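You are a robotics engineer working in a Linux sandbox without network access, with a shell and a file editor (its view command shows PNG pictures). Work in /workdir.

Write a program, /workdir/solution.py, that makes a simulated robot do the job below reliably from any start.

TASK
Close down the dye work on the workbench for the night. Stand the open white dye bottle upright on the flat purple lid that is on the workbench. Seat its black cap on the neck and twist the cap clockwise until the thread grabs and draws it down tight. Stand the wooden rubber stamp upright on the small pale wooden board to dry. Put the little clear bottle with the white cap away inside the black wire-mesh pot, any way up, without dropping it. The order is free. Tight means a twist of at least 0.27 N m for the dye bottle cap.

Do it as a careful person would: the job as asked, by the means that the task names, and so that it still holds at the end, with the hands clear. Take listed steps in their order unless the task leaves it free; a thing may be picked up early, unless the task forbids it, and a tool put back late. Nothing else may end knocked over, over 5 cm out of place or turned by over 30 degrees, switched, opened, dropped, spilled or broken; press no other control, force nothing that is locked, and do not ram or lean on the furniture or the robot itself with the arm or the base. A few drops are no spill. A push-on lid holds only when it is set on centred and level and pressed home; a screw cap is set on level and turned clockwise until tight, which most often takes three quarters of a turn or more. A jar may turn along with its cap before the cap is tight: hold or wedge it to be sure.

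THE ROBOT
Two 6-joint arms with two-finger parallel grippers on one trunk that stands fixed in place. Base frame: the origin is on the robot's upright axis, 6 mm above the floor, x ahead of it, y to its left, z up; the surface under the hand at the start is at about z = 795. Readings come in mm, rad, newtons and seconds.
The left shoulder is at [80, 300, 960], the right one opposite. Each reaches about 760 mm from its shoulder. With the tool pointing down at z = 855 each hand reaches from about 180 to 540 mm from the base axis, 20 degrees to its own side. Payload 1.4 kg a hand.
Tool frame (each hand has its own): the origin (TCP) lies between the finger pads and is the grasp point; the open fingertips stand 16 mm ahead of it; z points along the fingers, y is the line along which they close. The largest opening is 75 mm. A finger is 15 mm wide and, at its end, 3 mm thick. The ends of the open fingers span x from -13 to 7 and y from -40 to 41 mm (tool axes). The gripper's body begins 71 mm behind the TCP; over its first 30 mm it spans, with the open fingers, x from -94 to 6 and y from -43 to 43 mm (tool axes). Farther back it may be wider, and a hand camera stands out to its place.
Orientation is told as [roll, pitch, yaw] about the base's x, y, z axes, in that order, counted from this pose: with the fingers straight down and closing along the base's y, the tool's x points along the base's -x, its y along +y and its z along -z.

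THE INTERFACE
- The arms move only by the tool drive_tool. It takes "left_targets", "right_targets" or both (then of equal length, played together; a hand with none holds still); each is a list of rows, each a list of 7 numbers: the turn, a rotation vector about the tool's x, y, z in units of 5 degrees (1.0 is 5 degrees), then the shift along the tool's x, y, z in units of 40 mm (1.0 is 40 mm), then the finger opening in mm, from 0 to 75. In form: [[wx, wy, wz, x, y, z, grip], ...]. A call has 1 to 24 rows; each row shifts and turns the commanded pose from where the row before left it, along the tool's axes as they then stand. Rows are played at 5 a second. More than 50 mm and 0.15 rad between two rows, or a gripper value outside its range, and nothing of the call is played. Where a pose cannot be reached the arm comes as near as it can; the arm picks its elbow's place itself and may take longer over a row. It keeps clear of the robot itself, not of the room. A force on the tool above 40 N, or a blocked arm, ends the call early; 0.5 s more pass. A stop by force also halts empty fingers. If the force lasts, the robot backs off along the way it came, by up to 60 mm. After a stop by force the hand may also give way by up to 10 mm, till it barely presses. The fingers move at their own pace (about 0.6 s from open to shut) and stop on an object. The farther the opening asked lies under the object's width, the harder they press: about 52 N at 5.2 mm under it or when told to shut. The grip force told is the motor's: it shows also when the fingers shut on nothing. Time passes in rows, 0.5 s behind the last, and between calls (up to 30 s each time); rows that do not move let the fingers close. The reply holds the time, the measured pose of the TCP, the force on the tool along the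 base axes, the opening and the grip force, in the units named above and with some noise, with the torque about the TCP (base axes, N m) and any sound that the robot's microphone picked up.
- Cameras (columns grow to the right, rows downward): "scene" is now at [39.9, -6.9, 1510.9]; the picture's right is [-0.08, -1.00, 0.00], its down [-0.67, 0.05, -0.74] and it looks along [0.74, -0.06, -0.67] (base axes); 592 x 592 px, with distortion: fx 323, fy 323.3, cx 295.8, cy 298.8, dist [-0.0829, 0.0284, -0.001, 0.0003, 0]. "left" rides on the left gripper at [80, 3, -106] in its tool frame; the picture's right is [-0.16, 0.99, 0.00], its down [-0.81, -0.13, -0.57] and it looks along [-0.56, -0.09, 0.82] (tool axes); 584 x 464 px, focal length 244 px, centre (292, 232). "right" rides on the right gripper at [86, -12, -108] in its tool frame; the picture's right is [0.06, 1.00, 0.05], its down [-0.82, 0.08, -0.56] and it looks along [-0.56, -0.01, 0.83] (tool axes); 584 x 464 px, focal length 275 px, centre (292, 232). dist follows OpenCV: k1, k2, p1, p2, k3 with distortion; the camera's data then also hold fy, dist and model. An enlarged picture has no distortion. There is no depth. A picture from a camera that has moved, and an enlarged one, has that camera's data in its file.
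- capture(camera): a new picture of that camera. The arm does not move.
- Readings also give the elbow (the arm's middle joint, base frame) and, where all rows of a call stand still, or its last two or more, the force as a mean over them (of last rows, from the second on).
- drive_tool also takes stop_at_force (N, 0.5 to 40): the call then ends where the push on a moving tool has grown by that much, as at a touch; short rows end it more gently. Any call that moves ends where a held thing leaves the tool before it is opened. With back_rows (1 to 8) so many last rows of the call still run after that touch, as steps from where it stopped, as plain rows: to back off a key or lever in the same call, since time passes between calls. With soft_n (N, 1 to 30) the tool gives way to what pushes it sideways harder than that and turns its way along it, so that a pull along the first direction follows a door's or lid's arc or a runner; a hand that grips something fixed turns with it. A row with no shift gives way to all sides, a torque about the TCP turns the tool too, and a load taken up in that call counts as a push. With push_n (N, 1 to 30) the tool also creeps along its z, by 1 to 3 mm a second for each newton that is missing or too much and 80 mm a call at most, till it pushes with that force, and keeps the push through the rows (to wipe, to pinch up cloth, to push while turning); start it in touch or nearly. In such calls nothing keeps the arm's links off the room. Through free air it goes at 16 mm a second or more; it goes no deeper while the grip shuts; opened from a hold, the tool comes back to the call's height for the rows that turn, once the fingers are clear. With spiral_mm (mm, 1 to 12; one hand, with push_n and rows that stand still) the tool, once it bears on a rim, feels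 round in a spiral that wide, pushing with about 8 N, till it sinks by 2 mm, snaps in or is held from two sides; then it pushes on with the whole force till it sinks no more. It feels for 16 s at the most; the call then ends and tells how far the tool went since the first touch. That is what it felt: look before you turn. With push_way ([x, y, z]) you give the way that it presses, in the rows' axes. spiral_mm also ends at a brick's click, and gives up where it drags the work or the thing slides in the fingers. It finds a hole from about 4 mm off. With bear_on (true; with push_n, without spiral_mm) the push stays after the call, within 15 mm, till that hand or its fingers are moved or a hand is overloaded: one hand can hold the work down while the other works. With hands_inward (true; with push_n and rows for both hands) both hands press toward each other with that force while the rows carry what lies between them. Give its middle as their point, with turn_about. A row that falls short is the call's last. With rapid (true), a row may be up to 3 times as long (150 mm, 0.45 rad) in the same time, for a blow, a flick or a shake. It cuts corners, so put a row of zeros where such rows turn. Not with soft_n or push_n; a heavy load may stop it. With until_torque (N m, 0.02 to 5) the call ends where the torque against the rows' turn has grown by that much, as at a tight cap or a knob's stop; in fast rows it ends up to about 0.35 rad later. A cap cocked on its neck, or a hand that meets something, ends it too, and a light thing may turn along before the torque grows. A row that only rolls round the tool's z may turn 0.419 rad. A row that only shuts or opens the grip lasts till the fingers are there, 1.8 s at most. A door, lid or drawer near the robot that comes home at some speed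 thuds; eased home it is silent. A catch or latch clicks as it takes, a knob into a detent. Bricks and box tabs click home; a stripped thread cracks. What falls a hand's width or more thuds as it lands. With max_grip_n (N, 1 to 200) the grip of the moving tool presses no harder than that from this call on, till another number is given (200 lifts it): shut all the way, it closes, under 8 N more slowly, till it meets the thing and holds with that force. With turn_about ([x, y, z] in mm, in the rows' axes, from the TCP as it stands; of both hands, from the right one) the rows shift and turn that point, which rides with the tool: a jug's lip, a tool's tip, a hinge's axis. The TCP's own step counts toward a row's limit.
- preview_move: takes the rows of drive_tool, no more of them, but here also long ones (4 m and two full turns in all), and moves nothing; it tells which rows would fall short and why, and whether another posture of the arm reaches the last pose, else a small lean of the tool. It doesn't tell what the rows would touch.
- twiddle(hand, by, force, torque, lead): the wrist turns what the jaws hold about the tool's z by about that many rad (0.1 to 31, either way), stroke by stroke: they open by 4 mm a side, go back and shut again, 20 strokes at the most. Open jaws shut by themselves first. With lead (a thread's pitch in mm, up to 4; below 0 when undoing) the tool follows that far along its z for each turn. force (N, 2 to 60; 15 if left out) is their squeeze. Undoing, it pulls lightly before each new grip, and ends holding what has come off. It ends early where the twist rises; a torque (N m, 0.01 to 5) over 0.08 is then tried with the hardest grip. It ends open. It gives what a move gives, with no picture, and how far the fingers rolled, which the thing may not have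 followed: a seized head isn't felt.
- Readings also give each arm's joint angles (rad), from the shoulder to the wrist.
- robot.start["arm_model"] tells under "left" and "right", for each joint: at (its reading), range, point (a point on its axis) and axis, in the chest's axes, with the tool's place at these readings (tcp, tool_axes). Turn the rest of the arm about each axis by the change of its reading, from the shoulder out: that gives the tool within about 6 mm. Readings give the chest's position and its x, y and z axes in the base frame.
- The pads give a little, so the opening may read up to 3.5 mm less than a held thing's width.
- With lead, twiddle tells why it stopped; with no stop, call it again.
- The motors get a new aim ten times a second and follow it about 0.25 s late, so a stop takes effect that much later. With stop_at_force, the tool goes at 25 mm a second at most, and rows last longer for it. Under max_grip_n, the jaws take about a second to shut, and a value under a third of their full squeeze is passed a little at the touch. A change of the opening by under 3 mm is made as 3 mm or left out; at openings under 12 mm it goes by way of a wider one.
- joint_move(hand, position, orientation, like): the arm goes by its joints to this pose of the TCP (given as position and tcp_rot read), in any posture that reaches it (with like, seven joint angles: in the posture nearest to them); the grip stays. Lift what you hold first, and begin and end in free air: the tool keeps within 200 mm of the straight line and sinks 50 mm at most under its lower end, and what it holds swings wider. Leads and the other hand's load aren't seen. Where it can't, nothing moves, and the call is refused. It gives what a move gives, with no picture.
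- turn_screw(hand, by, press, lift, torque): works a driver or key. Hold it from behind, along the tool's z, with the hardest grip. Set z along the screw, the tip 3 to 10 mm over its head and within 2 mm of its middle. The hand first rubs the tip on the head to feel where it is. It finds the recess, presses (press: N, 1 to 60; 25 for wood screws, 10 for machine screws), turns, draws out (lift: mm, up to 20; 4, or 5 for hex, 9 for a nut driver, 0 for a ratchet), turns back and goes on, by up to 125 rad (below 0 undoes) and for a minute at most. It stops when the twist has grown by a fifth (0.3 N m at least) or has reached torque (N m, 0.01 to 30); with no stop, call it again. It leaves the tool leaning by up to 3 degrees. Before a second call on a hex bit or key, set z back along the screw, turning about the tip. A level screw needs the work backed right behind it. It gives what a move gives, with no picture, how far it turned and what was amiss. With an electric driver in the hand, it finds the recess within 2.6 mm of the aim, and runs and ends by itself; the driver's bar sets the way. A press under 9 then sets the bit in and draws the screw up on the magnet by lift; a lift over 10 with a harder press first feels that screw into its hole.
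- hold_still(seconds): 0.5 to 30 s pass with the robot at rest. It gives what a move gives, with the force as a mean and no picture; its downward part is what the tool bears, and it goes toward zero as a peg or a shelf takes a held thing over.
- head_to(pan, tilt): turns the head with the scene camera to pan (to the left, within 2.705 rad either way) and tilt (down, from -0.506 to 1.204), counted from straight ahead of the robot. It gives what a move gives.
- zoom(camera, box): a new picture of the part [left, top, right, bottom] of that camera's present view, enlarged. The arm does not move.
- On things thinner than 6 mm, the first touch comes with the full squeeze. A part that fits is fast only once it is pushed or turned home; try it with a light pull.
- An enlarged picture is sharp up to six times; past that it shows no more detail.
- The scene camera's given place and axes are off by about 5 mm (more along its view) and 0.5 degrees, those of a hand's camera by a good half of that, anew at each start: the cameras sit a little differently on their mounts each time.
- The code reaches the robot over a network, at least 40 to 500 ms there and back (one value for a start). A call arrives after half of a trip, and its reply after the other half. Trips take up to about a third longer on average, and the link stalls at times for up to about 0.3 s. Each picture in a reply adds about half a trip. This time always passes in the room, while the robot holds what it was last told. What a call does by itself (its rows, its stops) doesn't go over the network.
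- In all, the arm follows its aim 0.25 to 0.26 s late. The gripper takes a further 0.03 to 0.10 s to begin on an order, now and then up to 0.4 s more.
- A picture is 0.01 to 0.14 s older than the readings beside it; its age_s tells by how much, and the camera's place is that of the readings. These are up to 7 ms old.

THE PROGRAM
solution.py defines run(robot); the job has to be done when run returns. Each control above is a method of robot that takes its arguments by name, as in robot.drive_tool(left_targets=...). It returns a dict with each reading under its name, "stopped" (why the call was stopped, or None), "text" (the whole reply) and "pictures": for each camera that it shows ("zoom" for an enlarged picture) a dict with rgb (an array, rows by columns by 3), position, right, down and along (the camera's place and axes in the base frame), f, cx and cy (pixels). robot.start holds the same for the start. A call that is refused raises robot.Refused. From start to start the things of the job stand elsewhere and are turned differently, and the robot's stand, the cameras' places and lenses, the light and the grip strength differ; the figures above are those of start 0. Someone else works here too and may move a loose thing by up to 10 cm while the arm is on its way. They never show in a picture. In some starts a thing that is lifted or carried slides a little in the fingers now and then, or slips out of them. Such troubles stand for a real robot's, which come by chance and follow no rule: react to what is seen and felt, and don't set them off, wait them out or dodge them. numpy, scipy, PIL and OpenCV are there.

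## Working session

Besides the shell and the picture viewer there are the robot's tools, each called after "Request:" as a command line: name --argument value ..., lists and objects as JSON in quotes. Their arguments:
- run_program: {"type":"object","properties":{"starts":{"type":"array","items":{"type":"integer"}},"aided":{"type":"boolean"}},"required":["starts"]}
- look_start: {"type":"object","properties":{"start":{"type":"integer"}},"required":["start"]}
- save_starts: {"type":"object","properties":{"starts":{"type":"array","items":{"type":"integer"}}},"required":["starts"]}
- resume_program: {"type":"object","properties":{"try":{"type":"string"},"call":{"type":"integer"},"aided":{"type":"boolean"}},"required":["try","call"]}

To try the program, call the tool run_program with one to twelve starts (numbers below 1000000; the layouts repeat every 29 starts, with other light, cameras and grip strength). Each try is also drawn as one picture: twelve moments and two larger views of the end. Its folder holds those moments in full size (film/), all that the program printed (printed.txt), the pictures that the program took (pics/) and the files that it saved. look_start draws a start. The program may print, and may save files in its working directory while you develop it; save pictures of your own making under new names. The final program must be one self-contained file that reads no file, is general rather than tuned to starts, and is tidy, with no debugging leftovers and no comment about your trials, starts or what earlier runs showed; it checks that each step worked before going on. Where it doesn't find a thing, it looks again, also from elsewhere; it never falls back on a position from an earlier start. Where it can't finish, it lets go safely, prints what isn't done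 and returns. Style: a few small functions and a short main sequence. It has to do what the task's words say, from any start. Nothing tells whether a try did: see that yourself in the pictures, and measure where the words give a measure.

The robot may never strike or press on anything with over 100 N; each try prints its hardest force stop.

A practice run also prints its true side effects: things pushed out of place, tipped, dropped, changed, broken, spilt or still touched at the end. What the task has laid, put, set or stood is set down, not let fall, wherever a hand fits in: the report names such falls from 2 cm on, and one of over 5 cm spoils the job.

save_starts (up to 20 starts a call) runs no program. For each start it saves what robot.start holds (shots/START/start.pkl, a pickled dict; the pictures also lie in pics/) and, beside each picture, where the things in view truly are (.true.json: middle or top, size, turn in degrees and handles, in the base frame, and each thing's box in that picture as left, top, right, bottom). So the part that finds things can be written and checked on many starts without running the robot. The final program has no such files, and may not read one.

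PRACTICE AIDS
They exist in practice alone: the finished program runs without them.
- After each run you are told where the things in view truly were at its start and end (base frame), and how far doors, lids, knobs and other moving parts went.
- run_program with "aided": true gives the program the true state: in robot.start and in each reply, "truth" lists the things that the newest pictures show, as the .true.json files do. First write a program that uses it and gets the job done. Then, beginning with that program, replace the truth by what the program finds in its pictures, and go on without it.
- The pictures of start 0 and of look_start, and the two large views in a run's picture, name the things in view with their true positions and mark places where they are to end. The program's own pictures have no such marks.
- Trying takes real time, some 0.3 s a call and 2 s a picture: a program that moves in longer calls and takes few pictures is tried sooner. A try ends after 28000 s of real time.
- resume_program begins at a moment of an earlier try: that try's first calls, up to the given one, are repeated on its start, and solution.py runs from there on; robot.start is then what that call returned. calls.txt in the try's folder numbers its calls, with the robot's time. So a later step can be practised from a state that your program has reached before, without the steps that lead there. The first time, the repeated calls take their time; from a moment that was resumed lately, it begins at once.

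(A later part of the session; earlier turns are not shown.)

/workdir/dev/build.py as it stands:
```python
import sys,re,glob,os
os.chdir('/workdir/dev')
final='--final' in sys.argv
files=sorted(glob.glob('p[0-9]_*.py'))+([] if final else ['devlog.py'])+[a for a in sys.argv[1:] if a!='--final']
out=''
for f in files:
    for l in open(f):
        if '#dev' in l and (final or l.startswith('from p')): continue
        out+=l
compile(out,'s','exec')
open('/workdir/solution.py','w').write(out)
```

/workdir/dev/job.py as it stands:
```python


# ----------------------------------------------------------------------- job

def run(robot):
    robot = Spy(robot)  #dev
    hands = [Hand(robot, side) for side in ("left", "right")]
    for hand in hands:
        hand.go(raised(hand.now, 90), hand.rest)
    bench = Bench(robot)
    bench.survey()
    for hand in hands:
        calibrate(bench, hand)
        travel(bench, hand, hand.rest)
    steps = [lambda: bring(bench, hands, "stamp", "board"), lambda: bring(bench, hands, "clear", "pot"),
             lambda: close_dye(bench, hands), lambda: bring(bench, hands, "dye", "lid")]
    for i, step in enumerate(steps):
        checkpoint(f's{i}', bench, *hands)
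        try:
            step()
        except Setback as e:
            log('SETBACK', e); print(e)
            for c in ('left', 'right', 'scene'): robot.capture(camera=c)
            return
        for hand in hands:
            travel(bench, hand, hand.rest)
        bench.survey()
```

```bash
cd /workdir/dev; ls; wc -l p*.py job.py devlog.py build.py; cat p1_geometry.py p2_shapes.py
```

```text
build.py
data.py
dbg.py
devlog.py
exp1.py
exp2.py
exp3.py
exp4.py
exp5.py
job.py
kept.py
kin.py
lg
lib0.py
mont.py
p1_geometry.py
p2_shapes.py
p3_view.py
p4_survey.py
p5_hand.py
p6_bench.py
p7_plan.py
p8_steps.py
t1.py
t10.py
t11.py
t12.py
t13.py
t14.py
t15.py
t2.py
t3.py
t4.py
t5.py
t6.py
t7.py
t8.py
t9.py
   56 p1_geometry.py
   75 p2_shapes.py
   89 p3_view.py
   78 p4_survey.py
  191 p5_hand.py
   67 p6_bench.py
  122 p7_plan.py
  244 p8_steps.py
   27 job.py
   44 devlog.py
   11 build.py
 1004 total
from collections import namedtuple

import cv2
import numpy as np
from scipy.spatial.transform import Rotation

rad = np.radians
UP = np.array([0.0, 0.0, 1.0])


# ------------------------------------------------------------------ geometry
# Poses are 4 x 4 matrices, lengths are mm and angles rad.

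def pose(place=(0, 0, 0), turn=(0, 0, 0)):
    """The pose at a place, turned by a rotation vector."""
    result = np.eye(4)
    result[:3, :3] = Rotation.from_rotvec(turn).as_matrix()
    result[:3, 3] = place
    return result


def moved(by, points):
    return np.asarray(points, float) @ by[:3, :3].T + by[:3, 3]


def about(point, turn):
    """The motion that turns about a point."""
    return pose(point, turn) @ pose(-np.asarray(point, float))


def turn_of(motion):
    return Rotation.from_matrix(motion[:3, :3]).as_rotvec()


def unit(vectors):
    return vectors / (np.linalg.norm(vectors, axis=-1, keepdims=True) + 1e-9)


def heading(angle):
    return np.stack([np.cos(angle), np.sin(angle), np.zeros_like(angle)], -1)


def bearing(vector):
    return np.arctan2(vector[1], vector[0])


def wrapped(angle, period=2 * np.pi):
    return (angle + period / 2) % period - period / 2


def grid(*spans):
    return np.stack(np.meshgrid(*spans, indexing="ij"), -1).reshape(-1, len(spans))


inv = np.linalg.inv
norm = np.linalg.norm
from p1_geometry import *  #dev


# -------------------------------------------------------------------- shapes

class Solid:
    """A profile of (height, radius) points swept round a point or a rectangle.

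    lines: the heights at which a crease or a printed line runs round it.
    """

    def __init__(self, profile, half_sides=(0, 0), lines=()):
        levels = [np.array(profile[:1], float)]
        for a, b in zip(profile, profile[1:]):
            levels.append(np.linspace(a, b, int(abs(b[0] - a[0]) / 3) + 2)[1:])
        height, radius = np.vstack(levels).T
        spine, self.outward = self.section(half_sides, radius.max())
        self.points = spine + radius[:, None, None] * self.outward + height[:, None, None] * UP
        self.middles = (self.points[1:] + self.points[:-1]) / 2
        self.normals = unit(np.diff(height)[:, None, None] * self.outward - np.diff(radius)[:, None, None] * UP)
        self.lined = np.isin(height[1:-1], lines)[:, None]

    @staticmethod
    def section(half_sides, radius):
        corners = np.array([[1, 1, 0], [-1, 1, 0], [-1, -1, 0], [1, -1, 0], [1, 1, 0]]) * [*half_sides, 0]
        spine, angles = [], []
        for k in range(4):
            arc = np.linspace(k, k + 1, int(radius * 0.6) + 1, endpoint=False)
            side = np.linspace(corners[k], corners[k + 1], int(norm(corners[k + 1] - corners[k]) / 4))
            spine += [corners[k]] * len(arc) + list(side)
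            angles += list(arc) + [k + 1] * len(side)
        return np.array(spine), heading(np.array(angles) * np.pi / 2)

    def edges(self, eye):
        """Points of the outline and the lines that the eye sees, and the directions across them."""
        facing = np.sum(self.normals * (eye - self.middles), -1)
        front = facing > 0
        ring = (front[1:] != front[:-1]) | (self.lined & front[1:])
        rims = self.points[1:-1]
        across_rims = np.cross(np.cross(UP, self.outward), eye - rims)
        flank = front != np.roll(front, 1, 1)
        share = (np.abs(facing) / (np.abs(facing - np.roll(facing, 1, 1)) + 1e-9))[..., None]
        flanks, across_flanks = (a + share * (np.roll(a, 1, 1) - a) for a in (self.middles, self.normals))
        return np.vstack([rims[ring], flanks[flank]]), np.vstack([across_rims[ring], across_flanks[flank]])


Kind = namedtuple("Kind", "solids height radius half_sides", defaults=[(0, 0)])
KINDS = {
    "dye": Kind([Solid([(0, 0), (0, 23.5), (1.4, 26.7), (4.6, 28.1), (25, 28.1), (78, 28.1), (91, 28.1), (102, 28),
                        (109, 26.8), (116, 24.5), (122, 19), (126.5, 13.2), (142, 13.2), (142, 0)],
                       lines=(25, 78, 91, 126.5, 142))], 142, 28),
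    "clear": Kind([Solid([(0, 0), (0, 16), (2, 21.5), (7, 23), (25, 23), (48, 21.6), (65, 21.6), (85, 23.3),
                          (112, 23.3), (120, 21.6), (126, 16.5), (131, 11.7), (139.5, 11.7), (139.5, 14.2),
                          (152, 14.2), (152, 0)], lines=(152,))], 152, 24),
    "cap": Kind([Solid([(0, 0), (0, 16.4), (13.8, 16.4), (14.6, 16), (15, 15.2), (15, 0)], lines=(14.6,))], 15, 17),
    "pot": Kind([Solid([(0, 0), (0, 39), (8.5, 39.6), (8.5, 0)]), Solid([(30, 39.5), (80, 39.5)]),
                 Solid([(92.5, 38), (92.5, 40.3), (98, 40.3), (98, 38), (92.5, 38), (92.5, 40.3)])], 98, 41),
    "stamp": Kind([Solid([(5, 0), (5, 3), (15.5, 3), (15.5, 0)], (27.9, 12.3)),
                   Solid([(22, 8.5), (34, 7), (45, 10.3), (55, 14.7), (62, 15.8), (68, 14.8), (73, 11.4), (76.5, 7),
                          (78, 0)])], 78, 4, (28, 12)),
    "lid": Kind([Solid([(0, 0), (0, 6), (8, 6), (19, 3), (19, 0)], (52.8, 43), lines=(19,))], 20, 6, (53, 43)),
    "board": Kind([Solid([(0, 0), (0, 1), (8.8, 1), (8.8, 0)], (28.9, 53.9), lines=(8.8,))], 9, 1, (29, 54)),
}


def outline(name, at, eye):
    """The edge points of a thing at a pose, and the directions across them."""
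    parts = [solid.edges(moved(inv(at), eye)) for solid in KINDS[name].solids]
    points, across = (np.vstack(part) for part in zip(*parts))
    return moved(at, points), across @ at[:3, :3].T


def skin(name, at):
    """Points all over a thing at a pose."""
    return moved(at, np.vstack([solid.points.reshape(-1, 3) for solid in KINDS[name].solids]))
```

```bash
cd /workdir/dev; cat p3_view.py p4_survey.py
```

```text
from p2_shapes import *  #dev


# ------------------------------------------------------------------ pictures

class View:
    """A picture with its camera, to which shapes are fitted."""

    def __init__(self, picture):
        self.rgb = picture["rgb"]
        self.eye = np.array(picture["position"], float)
        self.axes = np.array([picture["right"], picture["down"], picture["along"]], float)
        self.focal = picture["f"]
        self.centre = np.array([picture["cx"], picture["cy"]]) - 0.5
        self.shade = np.log(cv2.GaussianBlur(self.rgb.astype(np.float32), (0, 0), 0.8) + 25)
        slope_u, slope_v = (cv2.Scharr(self.shade, -1, *order, scale=1 / 32) for order in ((1, 0), (0, 1)))
        self.slopes = np.dstack([np.sum(slope_u ** 2 - slope_v ** 2, -1), np.sum(2 * slope_u * slope_v, -1),
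                                 np.sum(slope_u ** 2 + slope_v ** 2, -1)])
        self.open = np.ones(self.rgb.shape[:2], np.float32)

    def reduced(self, times):
        """The same view with fewer pixels."""
        rgb, mask = (cv2.resize(a, None, fx=1 / times, fy=1 / times, interpolation=cv2.INTER_AREA) for a in (self.rgb, self.open))
        cx, cy = (self.centre + 0.5) / times
        view = View(dict(zip(("right", "down", "along"), self.axes), position=self.eye, rgb=rgb, f=self.focal / times, cx=cx, cy=cy))
        view.open = mask
        return view

    def pixels(self, points):
        seen = (np.asarray(points, float) - self.eye) @ self.axes.T
        return self.centre + self.focal * seen[..., :2] / np.maximum(seen[..., 2:], 1.0)

    def hide(self, points):
        """Leaves the part of the picture that these points span out of all fits."""
        hull = cv2.convexHull(np.clip(self.pixels(points), -5000, 5000).astype(np.int32))
        cv2.polylines(cv2.fillConvexPoly(self.open, hull, 0), [hull], True, 0, 6)

    def on_level(self, pixels, height):
        """Where the rays through the pixels meet a level plane."""
        rays = (np.asarray(pixels) - self.centre) / self.focal @ self.axes[:2] + self.axes[2]
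        return self.eye + rays * (height - self.eye[2]) / rays[..., 2:]

    @staticmethod
    def sample(image, pixels):
        return cv2.remap(image, np.clip(pixels, -9, 9999).astype(np.float32), None, cv2.INTER_LINEAR)

    def edge_strength(self, pixels, across):
        """How steeply the picture changes at the pixels, as far as it does so in the given directions."""
        double_cos, double_sin, power = np.moveaxis(self.sample(self.slopes, pixels), -1, 0)
        u, v = across[..., 0], across[..., 1]
        agreement = ((u * u - v * v) * double_cos + 2 * u * v * double_sin) / (power + 1e-9)
        return np.sqrt(power) * np.maximum(agreement, 0) ** 4 * self.sample(self.open, pixels)

    def outlines(self, things):
        points, across = (np.vstack(part) for part in zip(*(outline(*thing, self.eye) for thing in things.items())))
        return points, unit(across @ self.axes[:2].T)

    def match(self, things, shifts):
        """For each shift of the things, the share of their outline that lies on edges."""
        points, across = self.outlines(things)
        pixels = self.pixels(points + shifts[:, None])
        strength = self.edge_strength(pixels, across)
        seen = self.sample(self.open, pixels).sum(1)
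        return np.sum(strength / (strength + 0.03), 1) / np.maximum(seen, 0.5 * len(points))

    def fit(self, things, pivot, play, reaches=(4, 4, 3, 3, 2, 2, 1.5, 1.5, 1.2, 1.2)):
        """The motion that lays the things' outlines on the picture's edges.

        play: how far it is expected to turn about the pivot and to shift, along the base axes.
        """
        state = np.zeros(6)
        for reach in reaches:
            motion = pose(state[3:]) @ about(pivot, state[:3])
            points, across = self.outlines({name: motion @ at for name, at in things.items()})
            pixels = self.pixels(points)
            steps = np.arange(-3 * reach, 3 * reach + 0.1, 0.5)
            strength = self.edge_strength(pixels[:, None] + steps[:, None] * across[:, None], across[:, None])
            left, middle, right = strength[:, :-2], strength[:, 1:-1], strength[:, 2:]
            peaks = steps[1:-1] + 0.25 * (right - left) / np.maximum(2 * middle - left - right, 1e-9)
            odds = (middle > left) * (middle >= right) * middle ** 2 / (middle ** 2 + 0.04 ** 2)
            odds = odds * np.exp(-0.5 * (steps[1:-1] / reach) ** 2)
            miss = np.sum(odds * peaks, 1) / (odds.sum(1) + 1e-9)
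            weight = odds.sum(1) / (odds.sum(1) + 0.3) / (2 * reach) ** 2
            nudges = [np.cross(axis, points - pivot - state[3:]) for axis in np.eye(3)] + list(np.eye(3))
            effect = np.stack([np.sum((self.pixels(points + 1e-3 * n) - pixels) * across, 1) for n in nudges], 1)
            effect *= 1e3 * play
            wanted = miss + effect @ (state / play)
            state = play * np.linalg.solve(effect.T * weight @ effect + np.eye(6), effect.T @ (weight * wanted))
        return pose(state[3:]) @ about(pivot, state[:3])
from p3_view import *  #dev


# -------------------------------------------------------------------- survey

def disc(radius, height, rim=False):
    ring = heading(np.arange(24) * np.pi / 12) * radius
    return (ring if rim else np.vstack([ring, ring[::2] * 0.6, ring[::6] * 0.2])) + height * UP


# Each thing's colour, the points that show it from above, and the turn after which it looks the same.
BADGES = {"dye": ("white", disc(18, 108), 0), "clear": ("white", disc(11, 151), 0), "cap": ("dark", disc(13, 10), 0),
          "pot": ("dark", disc(39, 95, rim=True), 0), "stamp": ("orange", disc(12, 60), np.pi),
          "lid": ("purple", disc(40, 19), np.pi), "board": ("pale", disc(25, 9), np.pi)}
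STANDING = np.array([1e-4, 1e-4, 0.1, 12, 12, 12])
STILL = np.zeros((1, 3))


def top_view(tiles, level):
    """Joins pictures of the head camera into one that looks straight down, 1 px a mm at that level."""
    eye, ahead = tiles[0].eye, heading(bearing(tiles[0].axes[2]))
    camera = dict(position=eye, right=np.cross(ahead, UP), down=-ahead, along=-UP, f=eye[2] - level, cx=750, cy=1150)
    rgb, filled = np.zeros((860, 1500, 3)), np.zeros((860, 1500), bool)
    points = View(dict(camera, rgb=rgb[:9, :9])).on_level(np.indices(filled.shape)[::-1].transpose(1, 2, 0), level)
    for tile in tiles:
        pixels = tile.pixels(points)
        part, inside = tile.sample(tile.rgb, pixels), tile.sample(tile.open, pixels) > 0.999
        shared = inside & filled
        rgb[inside] = part[inside] * (rgb[shared].sum(0) + 1) / (part[shared].sum(0) + 1)
        filled |= inside
    view = View(dict(camera, rgb=rgb))
    view.open = cv2.erode(filled.astype(np.float32), np.ones((7, 7)))
    return view


def colours(view):
    """Masks of the colours in a top view, judged against the bench's wood."""
    shade = view.shade[view.open > 0]
    warmth = shade[:, 0] - shade[:, 2]
    low, high = np.percentile(warmth, [50, 90])
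    red, green, blue = np.moveaxis(view.shade - np.median(shade[(warmth > low) & (warmth < high)], 0), -1, 0)
    light, cool, tint = (red + green + blue) / 3, blue - red, green - (red + blue) / 2
    masks = {"white": (light > 0.15) & (cool > 0.08), "dark": (light < -0.3) & (cool > 0.05), "purple": tint < -0.25,
             "orange": (light > -0.3) & (cool < -0.13), "pale": (light > 0.1) & (cool < 0.12) & (tint > -0.1),
             "wood": (light > -0.5) & (light < 0.2) & (np.abs(cool - 0.02) < 0.2) & (np.abs(tint) < 0.1)}
    return {name: mask * view.open for name, mask in masks.items()}


def best_fit(view, name, places, yaws, tries=4):
    """The best match and pose of an upright thing near one of the places."""
    cells = np.unique(np.floor(places[:, :2] / 50), axis=0, return_inverse=True)[1].ravel()
    starts = []
    for cell in np.unique(cells):
        group = places[cells == cell]
        middle = group.mean(0)
        scores = np.array([view.match({name: pose(middle, yaw * UP)}, group - middle) for yaw in yaws])
        turn, place = np.unravel_index(scores.argmax(), scores.shape)
        starts.append((scores.max(), pose(group[place], yaws[turn] * UP)))
    starts.sort(key=lambda start: -start[0])
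    fits = [view.fit({name: at}, at[:3, 3], STANDING) @ at for _, at in starts[:tries]]
    return max([(view.match({name: at}, STILL)[0], at) for at in fits] + [(0, None)], key=lambda fit: fit[0])


def search(view, masks, name, places):
    """The best match and pose of a thing among the places that show its colour."""
    colour, badge, period = BADGES[name]
    for points, share in ((badge[:24:6], 0.45), (badge, 0.7)):
        shown = [view.sample(masks[colour], view.pixels(part[:, None] + points)).mean(1)
                 for part in np.array_split(places, len(places) // 20000 + 1) if len(part)]
        places = places[np.concatenate(shown + [[]]) > share]
    return best_fit(view, name, places, np.arange(0, period + 0.01, rad(6))) if len(places) else (0, None)


def wood_rim(wood):
    """The corners of the bench's top in the picture, in clockwise order."""
    wood = cv2.morphologyEx(wood.astype(np.uint8), cv2.MORPH_OPEN, np.ones((15, 15)))
    top = max(cv2.findContours(wood, cv2.RETR_EXTERNAL, cv2.CHAIN_APPROX_SIMPLE)[0], key=cv2.contourArea)
    return cv2.approxPolyDP(cv2.convexHull(top), 8, True)[:, 0]
```

```bash
cd /workdir/dev; cat p5_hand.py p6_bench.py
```

```text
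from p4_survey import *  #dev


# --------------------------------------------------------------------- hands
# A stance is [x, y, z, yaw, lean]: the fingers close level, head along yaw and lean out from straight down.

FINGERS_DOWN = np.diag([-1.0, 1.0, -1.0, 1.0])
OPEN = 75.0


class Setback(Exception):
    """A step did not go as it should."""


def stance(place, yaw=0.0, lean=0.0):
    return np.array([*place, yaw, lean], float)


def raised(stances, by):
    return stances + np.multiply.outer(by, stance(UP))


def backed(stances, by):
    """The stances drawn back along the fingers."""
    yaw, lean = stances[..., 3], stances[..., 4:]
    return np.concatenate([stances[..., :3] - by * (np.sin(lean) * heading(yaw) - np.cos(lean) * UP), stances[..., 3:]], -1)


def poses_of(stances):
    stances = np.atleast_2d(stances)
    poses = np.tile(np.eye(4), (len(stances), 1, 1))
    poses[:, :3, :3] = Rotation.from_euler("ZY", stances[:, 3:] * [1, -1]).as_matrix()
    poses[:, :3, 3] = stances[:, :3]
    return poses @ FINGERS_DOWN


def finger(opening, side):
    """Points on the edges of a finger, in the tool's axes."""
    tip = np.array([[6, 0, 16], [6, 3, 16], [-9, 0, 16], [-9, 3, 16]])
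    root = np.array([[6, 0, -64], [6, 26, -64], [-85, 0, -64], [-85, 26, -64]])
    return (np.linspace(tip, root, 5).reshape(-1, 3) + [0, opening / 2, 0]) * [1, side, 1]


PALM = grid(np.linspace(-94, 6, 5), np.linspace(-44, 44, 5), [-62, -97])
WRIST = np.vstack([grid([-15, -44], [-29, 0, 29], [-125, -155]), grid([0, -44], [-45, 0, 45], [-200, -240, -280])])


class Hand:
    """An arm with its gripper and camera. twist and shift take its read pose to its true one."""

    def __init__(self, robot, side):
        self.robot, self.side, self.reply = robot, side, robot.start
        axis, shoulder = np.array(robot.start["arm_model"][side]["point"][:2]) + robot.start["chest position"]
        self.base = np.array([*axis[:2], shoulder[2]])
        self.read = self.aim = self.reading()
        self.twist, self.shift = np.eye(4), np.zeros(3)
        self.grip, self.load = OPEN, {}
        self.mount = inv(self.read) @ self.camera_pose(robot.start["pictures"][side])
        self.focal = robot.start["pictures"][side]["f"]
        inward = -np.sign(self.base[1]) * rad(50)
        self.rest = stance(self.base + 270 * heading(inward) + 5 * UP, inward, rad(72))

    def told(self, what):
        return np.array(self.reply[f"{self.side}_{what}"])

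    def reading(self):
        return pose(self.told("position"), Rotation.from_euler("xyz", self.told("tcp_rot")).as_rotvec()) @ FINGERS_DOWN

    @staticmethod
    def camera_pose(picture):
        return np.vstack([np.column_stack([picture[k] for k in ("right", "down", "along", "position")]), [0, 0, 0, 1]])

    @property
    def at(self):
        return pose(self.shift) @ self.read @ self.twist

    @property
    def now(self):
        ahead = np.cross(self.at[:3, 1], UP)
        return stance(self.at[:3, 3], bearing(ahead), np.arctan2(self.at[:3, 2] @ ahead, -self.at[2, 2]))

    @property
    def lead(self):
        return self.aim[:3, 3] - self.read[:3, 3]

    def correct(self, seen):
        """Takes note that the hand's camera saw the world displaced by that motion."""
        true = inv(seen) @ self.at
        self.twist = pose(turn=turn_of(inv(self.read) @ true))
        self.shift = true[:3, 3] - self.read[:3, 3]

    def view(self, close_to=None):
        """A new picture of the hand's camera, with the gripper masked out: whole, or enlarged round a point."""
        if close_to is None:
            picture = self.robot.capture(camera=self.side)["pictures"][self.side]
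        else:
            seen = moved(inv(self.at @ self.mount), close_to)
            middle = np.clip(self.focal * seen[:2] / seen[2], [-190, -150], [190, 150]) + [292, 232]
            box = (np.tile(middle, 2) + [-97, -77, 97, 77]).astype(int).tolist()
            picture = self.robot.zoom(camera=self.side, box=box)["pictures"]["zoom"]
        read = self.camera_pose(picture) @ inv(self.mount)
        self.read = pose(read[:3, 3], turn_of(read))
        view = View(dict(picture, **dict(zip(("right", "down", "along", "position"), (self.at @ self.mount)[:3].T))))
        for part in (*self.fingers(), PALM):
            view.hide(moved(self.at, part))
        return view

    def fingers(self):
        return [finger(self.told("opening"), side) for side in (1, -1)]

    def body(self):
        """Points on the rest of the hand, its camera and its load, in the tool's axes."""
        camera = moved(self.mount, grid([-12, 12], [-12, 12], [-30, -5]))
        stalk = np.linspace(camera.mean(0), camera.mean(0) * [0, 0, 1], 5)
        return np.vstack([PALM, WRIST, camera, stalk, *(skin(*held)[::23] for held in self.load.items())])

    def bulk(self):
        """Sets of points that span the forearm, the hand and its load."""
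        wrist = moved(self.at, np.vstack([PALM, WRIST[WRIST[:, 2] > -210]]))
        forearm = np.vstack([end + grid(*[[-30, 30]] * 3) for end in (self.told("elbow"), moved(self.at, [-44, 0, -170]))])
        fingers = moved(self.at, np.vstack(self.fingers()))
        return [forearm, wrist, fingers, *(skin(name, self.at @ at) for name, at in self.load.items())]

    def joint_room(self, stances):
        """For each stance, roughly how many mm the arm has to spare before a joint's limit."""
        x, _, z, tcp = np.moveaxis((poses_of(stances) @ inv(self.twist))[:, :3], -1, 0)
        wrist = tcp - self.shift - 44 * x - 166 * z - self.base
        out = unit(wrist * [1, 1, 0])
        across = np.cross(UP, out)
        pitch = np.arctan2(z[:, 2], np.sum(z * out, 1))
        far, high = np.sum(wrist * out, 1) - 20 - 74 * np.cos(pitch), wrist[:, 2] - 74 * np.sin(pitch)
        span = np.hypot(far, high)
        forearm = np.arctan2(high, far) - np.arccos(np.clip((252 ** 2 + span ** 2 - 264 ** 2) / (504 * span), -1, 1))
        roll = np.arccos(np.clip(np.sum(unit(np.cross(across, z)) * x, 1), -1, 1))
        angles = [1.53 - np.abs(forearm - pitch - 0.24), 1.4 - np.abs(np.arcsin(np.sum(z * across, 1))), 2.05 - roll]
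        return np.min([516 - span, span - 60, *(200 * angle for angle in angles)], 0)

    def path(self, corners, pace=1.0):
        """Stances a row apart through the corners, on arcs round the arm's base."""
        polar = np.array([[np.hypot(*(s[:2] - self.base[:2])), bearing(s[:3] - self.base), *s[2:]] for s in corners])
        legs = []
        for a, b in zip(polar, polar[1:]):
            rows = max(norm((b - a)[:3] * [1, max(a[0], b[0]), 1]) / 36, norm((b - a)[3:]) / 0.11) / pace
            legs.append(np.linspace(a, b, int(rows) + 2)[1:])
        polar = np.vstack(legs)
        return np.column_stack([self.base[:2] + polar[:, :1] * heading(polar[:, 1])[:, :2], polar[:, 2:]])

    def play(self, aims, **options):
        """Commands the read poses one after the other. Returns why the arm stopped short, if it did."""
        for first in range(0, len(aims), 24):
            rows, lead = [], inv(self.read) @ self.aim
            for aim in aims[first:first + 24]:
                step, self.aim = inv(self.aim) @ aim, aim
                rows.append([*(turn_of(step) / rad(5)).tolist(), *(step[:3, 3] / 40).tolist(), float(self.grip)])
            self.reply = self.robot.drive_tool(**{f"{self.side}_targets": rows}, **options)
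            self.read = self.reading()
            if self.reply["stopped"]:
                self.aim = self.read
                return self.reply["stopped"]
            if "out of reach" in self.reply["text"]:
                self.aim = self.read @ lead
                return "out of reach" if norm((aims[-1] - self.aim)[:3, 3]) > 15 else None
        return None

    def move(self, *corners, pace=1.0, **options):
        """Goes through the stances, with the command as far ahead as load and friction hold it now."""
        lead = inv(self.twist) @ inv(self.read) @ self.aim
        stances = np.vstack([self.now, self.path([self.now, *corners], pace), corners[-1]])
        return self.play(pose(-self.shift) @ poses_of(stances) @ lead, **options)

    def go(self, *corners, pace=1.0, within=np.inf):
        """Goes through the stances and makes up for the joints' lag till it is within so many mm of the last."""
        for _ in range(8):
            stopped = self.move(*corners, pace=pace)
            if stopped:
                raise Setback(f"the {self.side} arm was stopped: {stopped}")
            corners = corners[-1:]
            miss = inv(self.at) @ poses_of(corners)[0]
            log('   miss', self.at[:3, :3] @ miss[:3, 3], np.degrees(turn_of(miss)), 'lead', self.lead)  #dev
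            if norm([*miss[:3, 3], *60 * turn_of(miss)]) < within or norm(self.lead) > (60 if self.load else 16):
                break

    def relax(self):
        """Takes the command back to where the hand is, so that it presses on nothing."""
        lead = inv(self.read) @ self.aim
        shares = np.linspace(1, 0, int(max(norm(lead[:3, 3]) / 10, norm(turn_of(lead)) / 0.05)) + 2)[1:]
        self.play([self.read @ pose(lead[:3, 3] * share, turn_of(lead) * share) for share in shares])

    def jaws(self, opening, force=200):
        self.grip = opening
        self.play([self.aim] * 4, max_grip_n=force)
from p5_hand import *  #dev


# --------------------------------------------------------------------- bench

SURE = {"dye": 0.42, "clear": 0.33, "cap": 0.62, "pot": 0.52, "stamp": 0.42, "lid": 0.58, "board": 0.54}


class Bench:
    """The workbench and the poses of the things on it, as the head camera sees them."""

    def __init__(self, robot):
        self.robot, self.things, self.level = robot, {}, 795.0
        self.focal = robot.start["pictures"]["scene"]["f"]
        self.settled = set()
        robot.head_to(pan=float(robot.start["head pan, tilt"][0]), tilt=0.8)

    def zoom(self, column, row, half):
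        box = np.clip([column - half, row - half, column + half, row + half], 0, 592).astype(int).tolist()
        return View(self.robot.zoom(camera="scene", box=box)["pictures"]["zoom"])

    def close_up(self, name):
        seen = self.head.axes @ (self.place(name) + KINDS[name].height / 2 * UP - self.head.eye)
        return self.zoom(*np.clip(296 + self.focal * seen[:2] / seen[2], 60, 532), 60)

    def survey(self):
        """Finds the bench's top, its front edge and the things that are not settled yet."""
        names, half = [name for name in KINDS if name not in self.settled], min(0.3 * self.focal, 104)
        tiles = [self.zoom(296 + 1.8 * k * half, 296, half) for k in (0, -1, 1)]
        self.head, view = tiles[0], top_view(tiles, self.level)
        masks = colours(view)
        rim = wood_rim(masks["wood"])
        inside = cv2.fillConvexPoly(np.zeros_like(view.open), rim, 1)
        places = view.on_level(2.0 * np.argwhere(inside[::2, ::2])[:, ::-1], self.level)
        self.places = places[np.hypot(places[:, 0] - 60, np.abs(places[:, 1]) - 300) < 830]
        fits = {name: search(view, masks, name, self.places) for name in names}
        log('survey', *[f'{n} {f[0]:.2f}' for n, f in fits.items()])  #dev
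        found = {name: at for name, (match, at) in fits.items() if match > SURE[name]}
        if found and not self.things:
            self.level = np.median([at[2, 3] for at in found.values()])
            corners = view.on_level(rim, self.level)
            sides = np.cross(np.roll(corners, -1, 0) - corners, UP)
            front = np.argmax(sides @ -view.axes[1])
            self.edge, self.inward = corners[front], unit(sides[front])
        for name in names:
            self.things.pop(name, None)
        for name, at in found.items():
            middle = KINDS[name].height / 2
            at[:3, 3] = view.on_level(view.pixels(moved(at, middle * UP)), self.level + middle) - middle * UP
            self.things[name] = at
        log('  ', self.level, self.edge, self.inward * 100, *[f'{n}{a[:2, 3]}' for n, a in self.things.items()])  #dev

    def place(self, name):
        if name not in self.things:
            raise Setback(f"the {name} is not to be seen")
        return self.things[name][:3, 3]

    def gap_to_top(self, points):
        return np.maximum(points[..., 2] - self.level, (self.edge - points) @ self.inward)

    def gap_to_things(self, points, but):
        gap = np.full(points.shape[:-1], np.inf)
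        for name in self.things.keys() - but:
            kind, local = KINDS[name], moved(inv(self.things[name]), points)
            aside = norm(np.maximum(np.abs(local[..., :2]) - kind.half_sides, 0), axis=-1) - kind.radius
            gap = np.minimum(gap, np.maximum(aside, local[..., 2] - kind.height))
        return gap
```

```bash
cd /workdir/dev; cat p7_plan.py
```

```text
from p6_bench import *  #dev


# ------------------------------------------------------------------ planning

# Where a thing is gripped (height, and how far short of its axis), its width there, the force and the leans that suit.
Grip = namedtuple("Grip", "height short width force leans")
GRIPS = {"dye": Grip(85, 0, 56, 35, (44, 71)), "clear": Grip(141, 0, 28, 20, (32, 77)),
         "stamp": Grip(62, 0, 31, 25, (32, 68)), "cap": Grip(17, 4, 32, 30, (38, 54))}
HOVER = 90


def strain(bench, hand, stances, but=()):
    """For each stance, a cost that soars as the hand nears a thing, the bench or the end of its reach."""
    poses, fingers = poses_of(stances), np.vstack(hand.fingers())
    points = np.vstack([fingers, hand.body()]) @ poses[:, :3, :3].transpose(0, 2, 1) + poses[:, None, :3, 3]
    gaps = [bench.gap_to_things(points, but).min(1) - 25, 2 * (hand.joint_room(stances) - 12),
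            bench.gap_to_top(points[:, len(fingers):]).min(1) - (30 if hand.load else 12)]
    return np.exp(np.minimum(np.array(gaps) / -6, 30)).sum(0)


def plan_route(bench, hand, goal, but):
    """The corners of a short and low route that keeps clear of the things."""
    def drawn_in(end, radius):
        out = (end[:3] - hand.base) * [1, 1, 0]
        return end - stance(unit(out) * max(norm(out) - radius, 0))

    def rated(route):
        return np.sum(strain(bench, hand, hand.path([start, *route], 0.7), but) + 0.2), route

    start, routes = hand.now, [[goal]]
    for lift, radius in grid([0, 40, 80, 130, 180], [800, 600, 500, 400, 300]):
        tops = [raised(end, max(start[2], goal[2]) + lift - end[2]) for end in (start, goal)]
        inner = [drawn_in(top, radius) for top in tops]
        routes += [[*inner, goal], [tops[0], *inner, goal], [*inner, tops[1], goal]]
    cost, route = min(map(rated, routes), key=lambda each: each[0])
    chance = np.random.default_rng(0)
    for _ in range(300 if cost > 12 else 0):
        corners = np.array(route if len(route) > 1 else np.linspace(start, goal, 5)[1:])
        corners[chance.integers(len(corners) - 1)] += chance.normal(0, [70, 70, 50, 0.3, 0]) * chance.random()
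        cost, route = min((cost, route), rated(corners), key=lambda each: each[0])
    log('travel', hand.side, cost, *[r[:3].round() for r in route])  #dev
    return route


def travel(bench, hand, goal, but=(), within=np.inf):
    """Goes to a stance; with a load slowly and in short legs, as the arm sags more the farther it reaches."""
    way = hand.path([hand.now, *plan_route(bench, hand, goal, but)], 0.5 if hand.load else 0.9)
    *legs, last = np.array_split(way, len(way) // 6 + 1 if hand.load else 1)
    for leg in legs:
        hand.go(*leg)
    hand.go(*last, within=within)


def stances_round(bench, hand, place, name, but):
    """The stances from which a thing at that place may be gripped, by lean and yaw, and their costs."""
    grip = GRIPS[name]
    leans, turns = rad(np.arange(*grip.leans, 3)), rad(np.arange(-60, 61, 6))
    lean, turn = grid(leans, turns).T
    yaw = bearing(place - hand.base) + turn
    stances = np.column_stack([place + grip.height * UP - grip.short * heading(yaw), yaw, lean])
    passed = [raised(stances, 25), *(backed(stances, by) for by in np.linspace(0, HOVER, 4))]
    costs = np.max([strain(bench, hand, part, but) for part in passed], 0) + turn ** 2 + 2 * (lean - leans.mean()) ** 2
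    return stances.reshape(len(leans), -1, 5), costs.reshape(len(leans), -1)


Plan = namedtuple("Plan", "cost hand grasp release")


def plan_transfer(bench, hand, name, place, onto):
    """The best stances for that hand to take the thing and to stand it at the place."""
    grasps, grasp_costs = stances_round(bench, hand, bench.place(name), name, [name])
    releases, release_costs = stances_round(bench, hand, place, name, [name, onto] if onto == "pot" else [name])
    if onto == "pot":
        above = raised(releases.reshape(-1, 5), KINDS[onto].height + 20)
        release_costs += strain(bench, hand, above).reshape(release_costs.shape)
    costs = grasp_costs[:, :, None] + release_costs[:, None]
    if onto == "board":
        wanted = bearing(bench.things[onto][:3, 1]) - bearing(bench.things[name][:3, 0])
        costs += 1.5 * np.sin(releases[:, None, :, 3] - grasps[:, :, None, 3] - wanted) ** 2
    lean, first, second = np.unravel_index(costs.argmin(), costs.shape)
    return Plan(costs.min(), hand, grasps[lean, first], releases[lean, second])


HOLD_HEIGHT, STROKE = 38, rad(66)


def hold_stance(hand, place):
    return stance(place + HOLD_HEIGHT * UP, bearing(place - hand.base), rad(90))


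def stroke_stances(holder, place, lean, height=150):
    """The stances through which the cap on a bottle at that place is turned in one stroke."""
    yaws = bearing(place - holder.base) + rad(42) + np.linspace(STROKE, 0, 7)
    return np.array([stance(place + height * UP - GRIPS["cap"].short * heading(yaw), yaw, lean) for yaw in yaws])


def cap_grasp(bench, hand):
    grasps, costs = stances_round(bench, hand, bench.place("cap"), "cap", ["cap"])
    return grasps.reshape(-1, 5)[costs.argmin()]


def work_spot(bench, left, right):
    """A place by the front edge where the left hand can hold the dye bottle low while the right turns the cap."""
    def cost(place):
        hold = hold_stance(left, place)
        strokes = np.vstack([stroke_stances(left, place, rad(lean), 185) for lean in (38, 50)])
        gap = min(bench.gap_to_things(place, ["dye"]), abs(np.cross(to_cap, place - right.base)[2]) - 35)
        return (strain(bench, left, [hold, backed(hold, 60)], ["dye"]).sum() + strain(bench, right, strokes, ["dye"]).max()
                + np.exp((70 - gap) / 20) + norm(place - bench.place("dye")) / 500)

    to_cap = heading(bearing(bench.place("cap" if "cap" in bench.things else "dye") - right.base))
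    places = bench.edge + grid([55], np.arange(-1500, 1500, 20)) @ [bench.inward, np.cross(UP, bench.inward)]
    log('spots', *[f'{p[1]:.0f}:{cost(p):.1f}' for p in places[norm(places - left.base, axis=1) < 850] if cost(p) < 30])  #dev
    return min(places[norm(places - left.base, axis=1) < 850], key=cost)


def relay_spot(bench, hands, name):
    """A free place that both hands reach with ease."""
    places = bench.places[(bench.places - bench.edge) @ bench.inward > 60][::7] * [1, 1, 0] + bench.level * UP
    reach = np.max([norm(places - hand.base, axis=1) for hand in hands], 0)
    return places[np.argmin(reach / 50 + np.exp((90 - bench.gap_to_things(places, [name])) / 15))]
```

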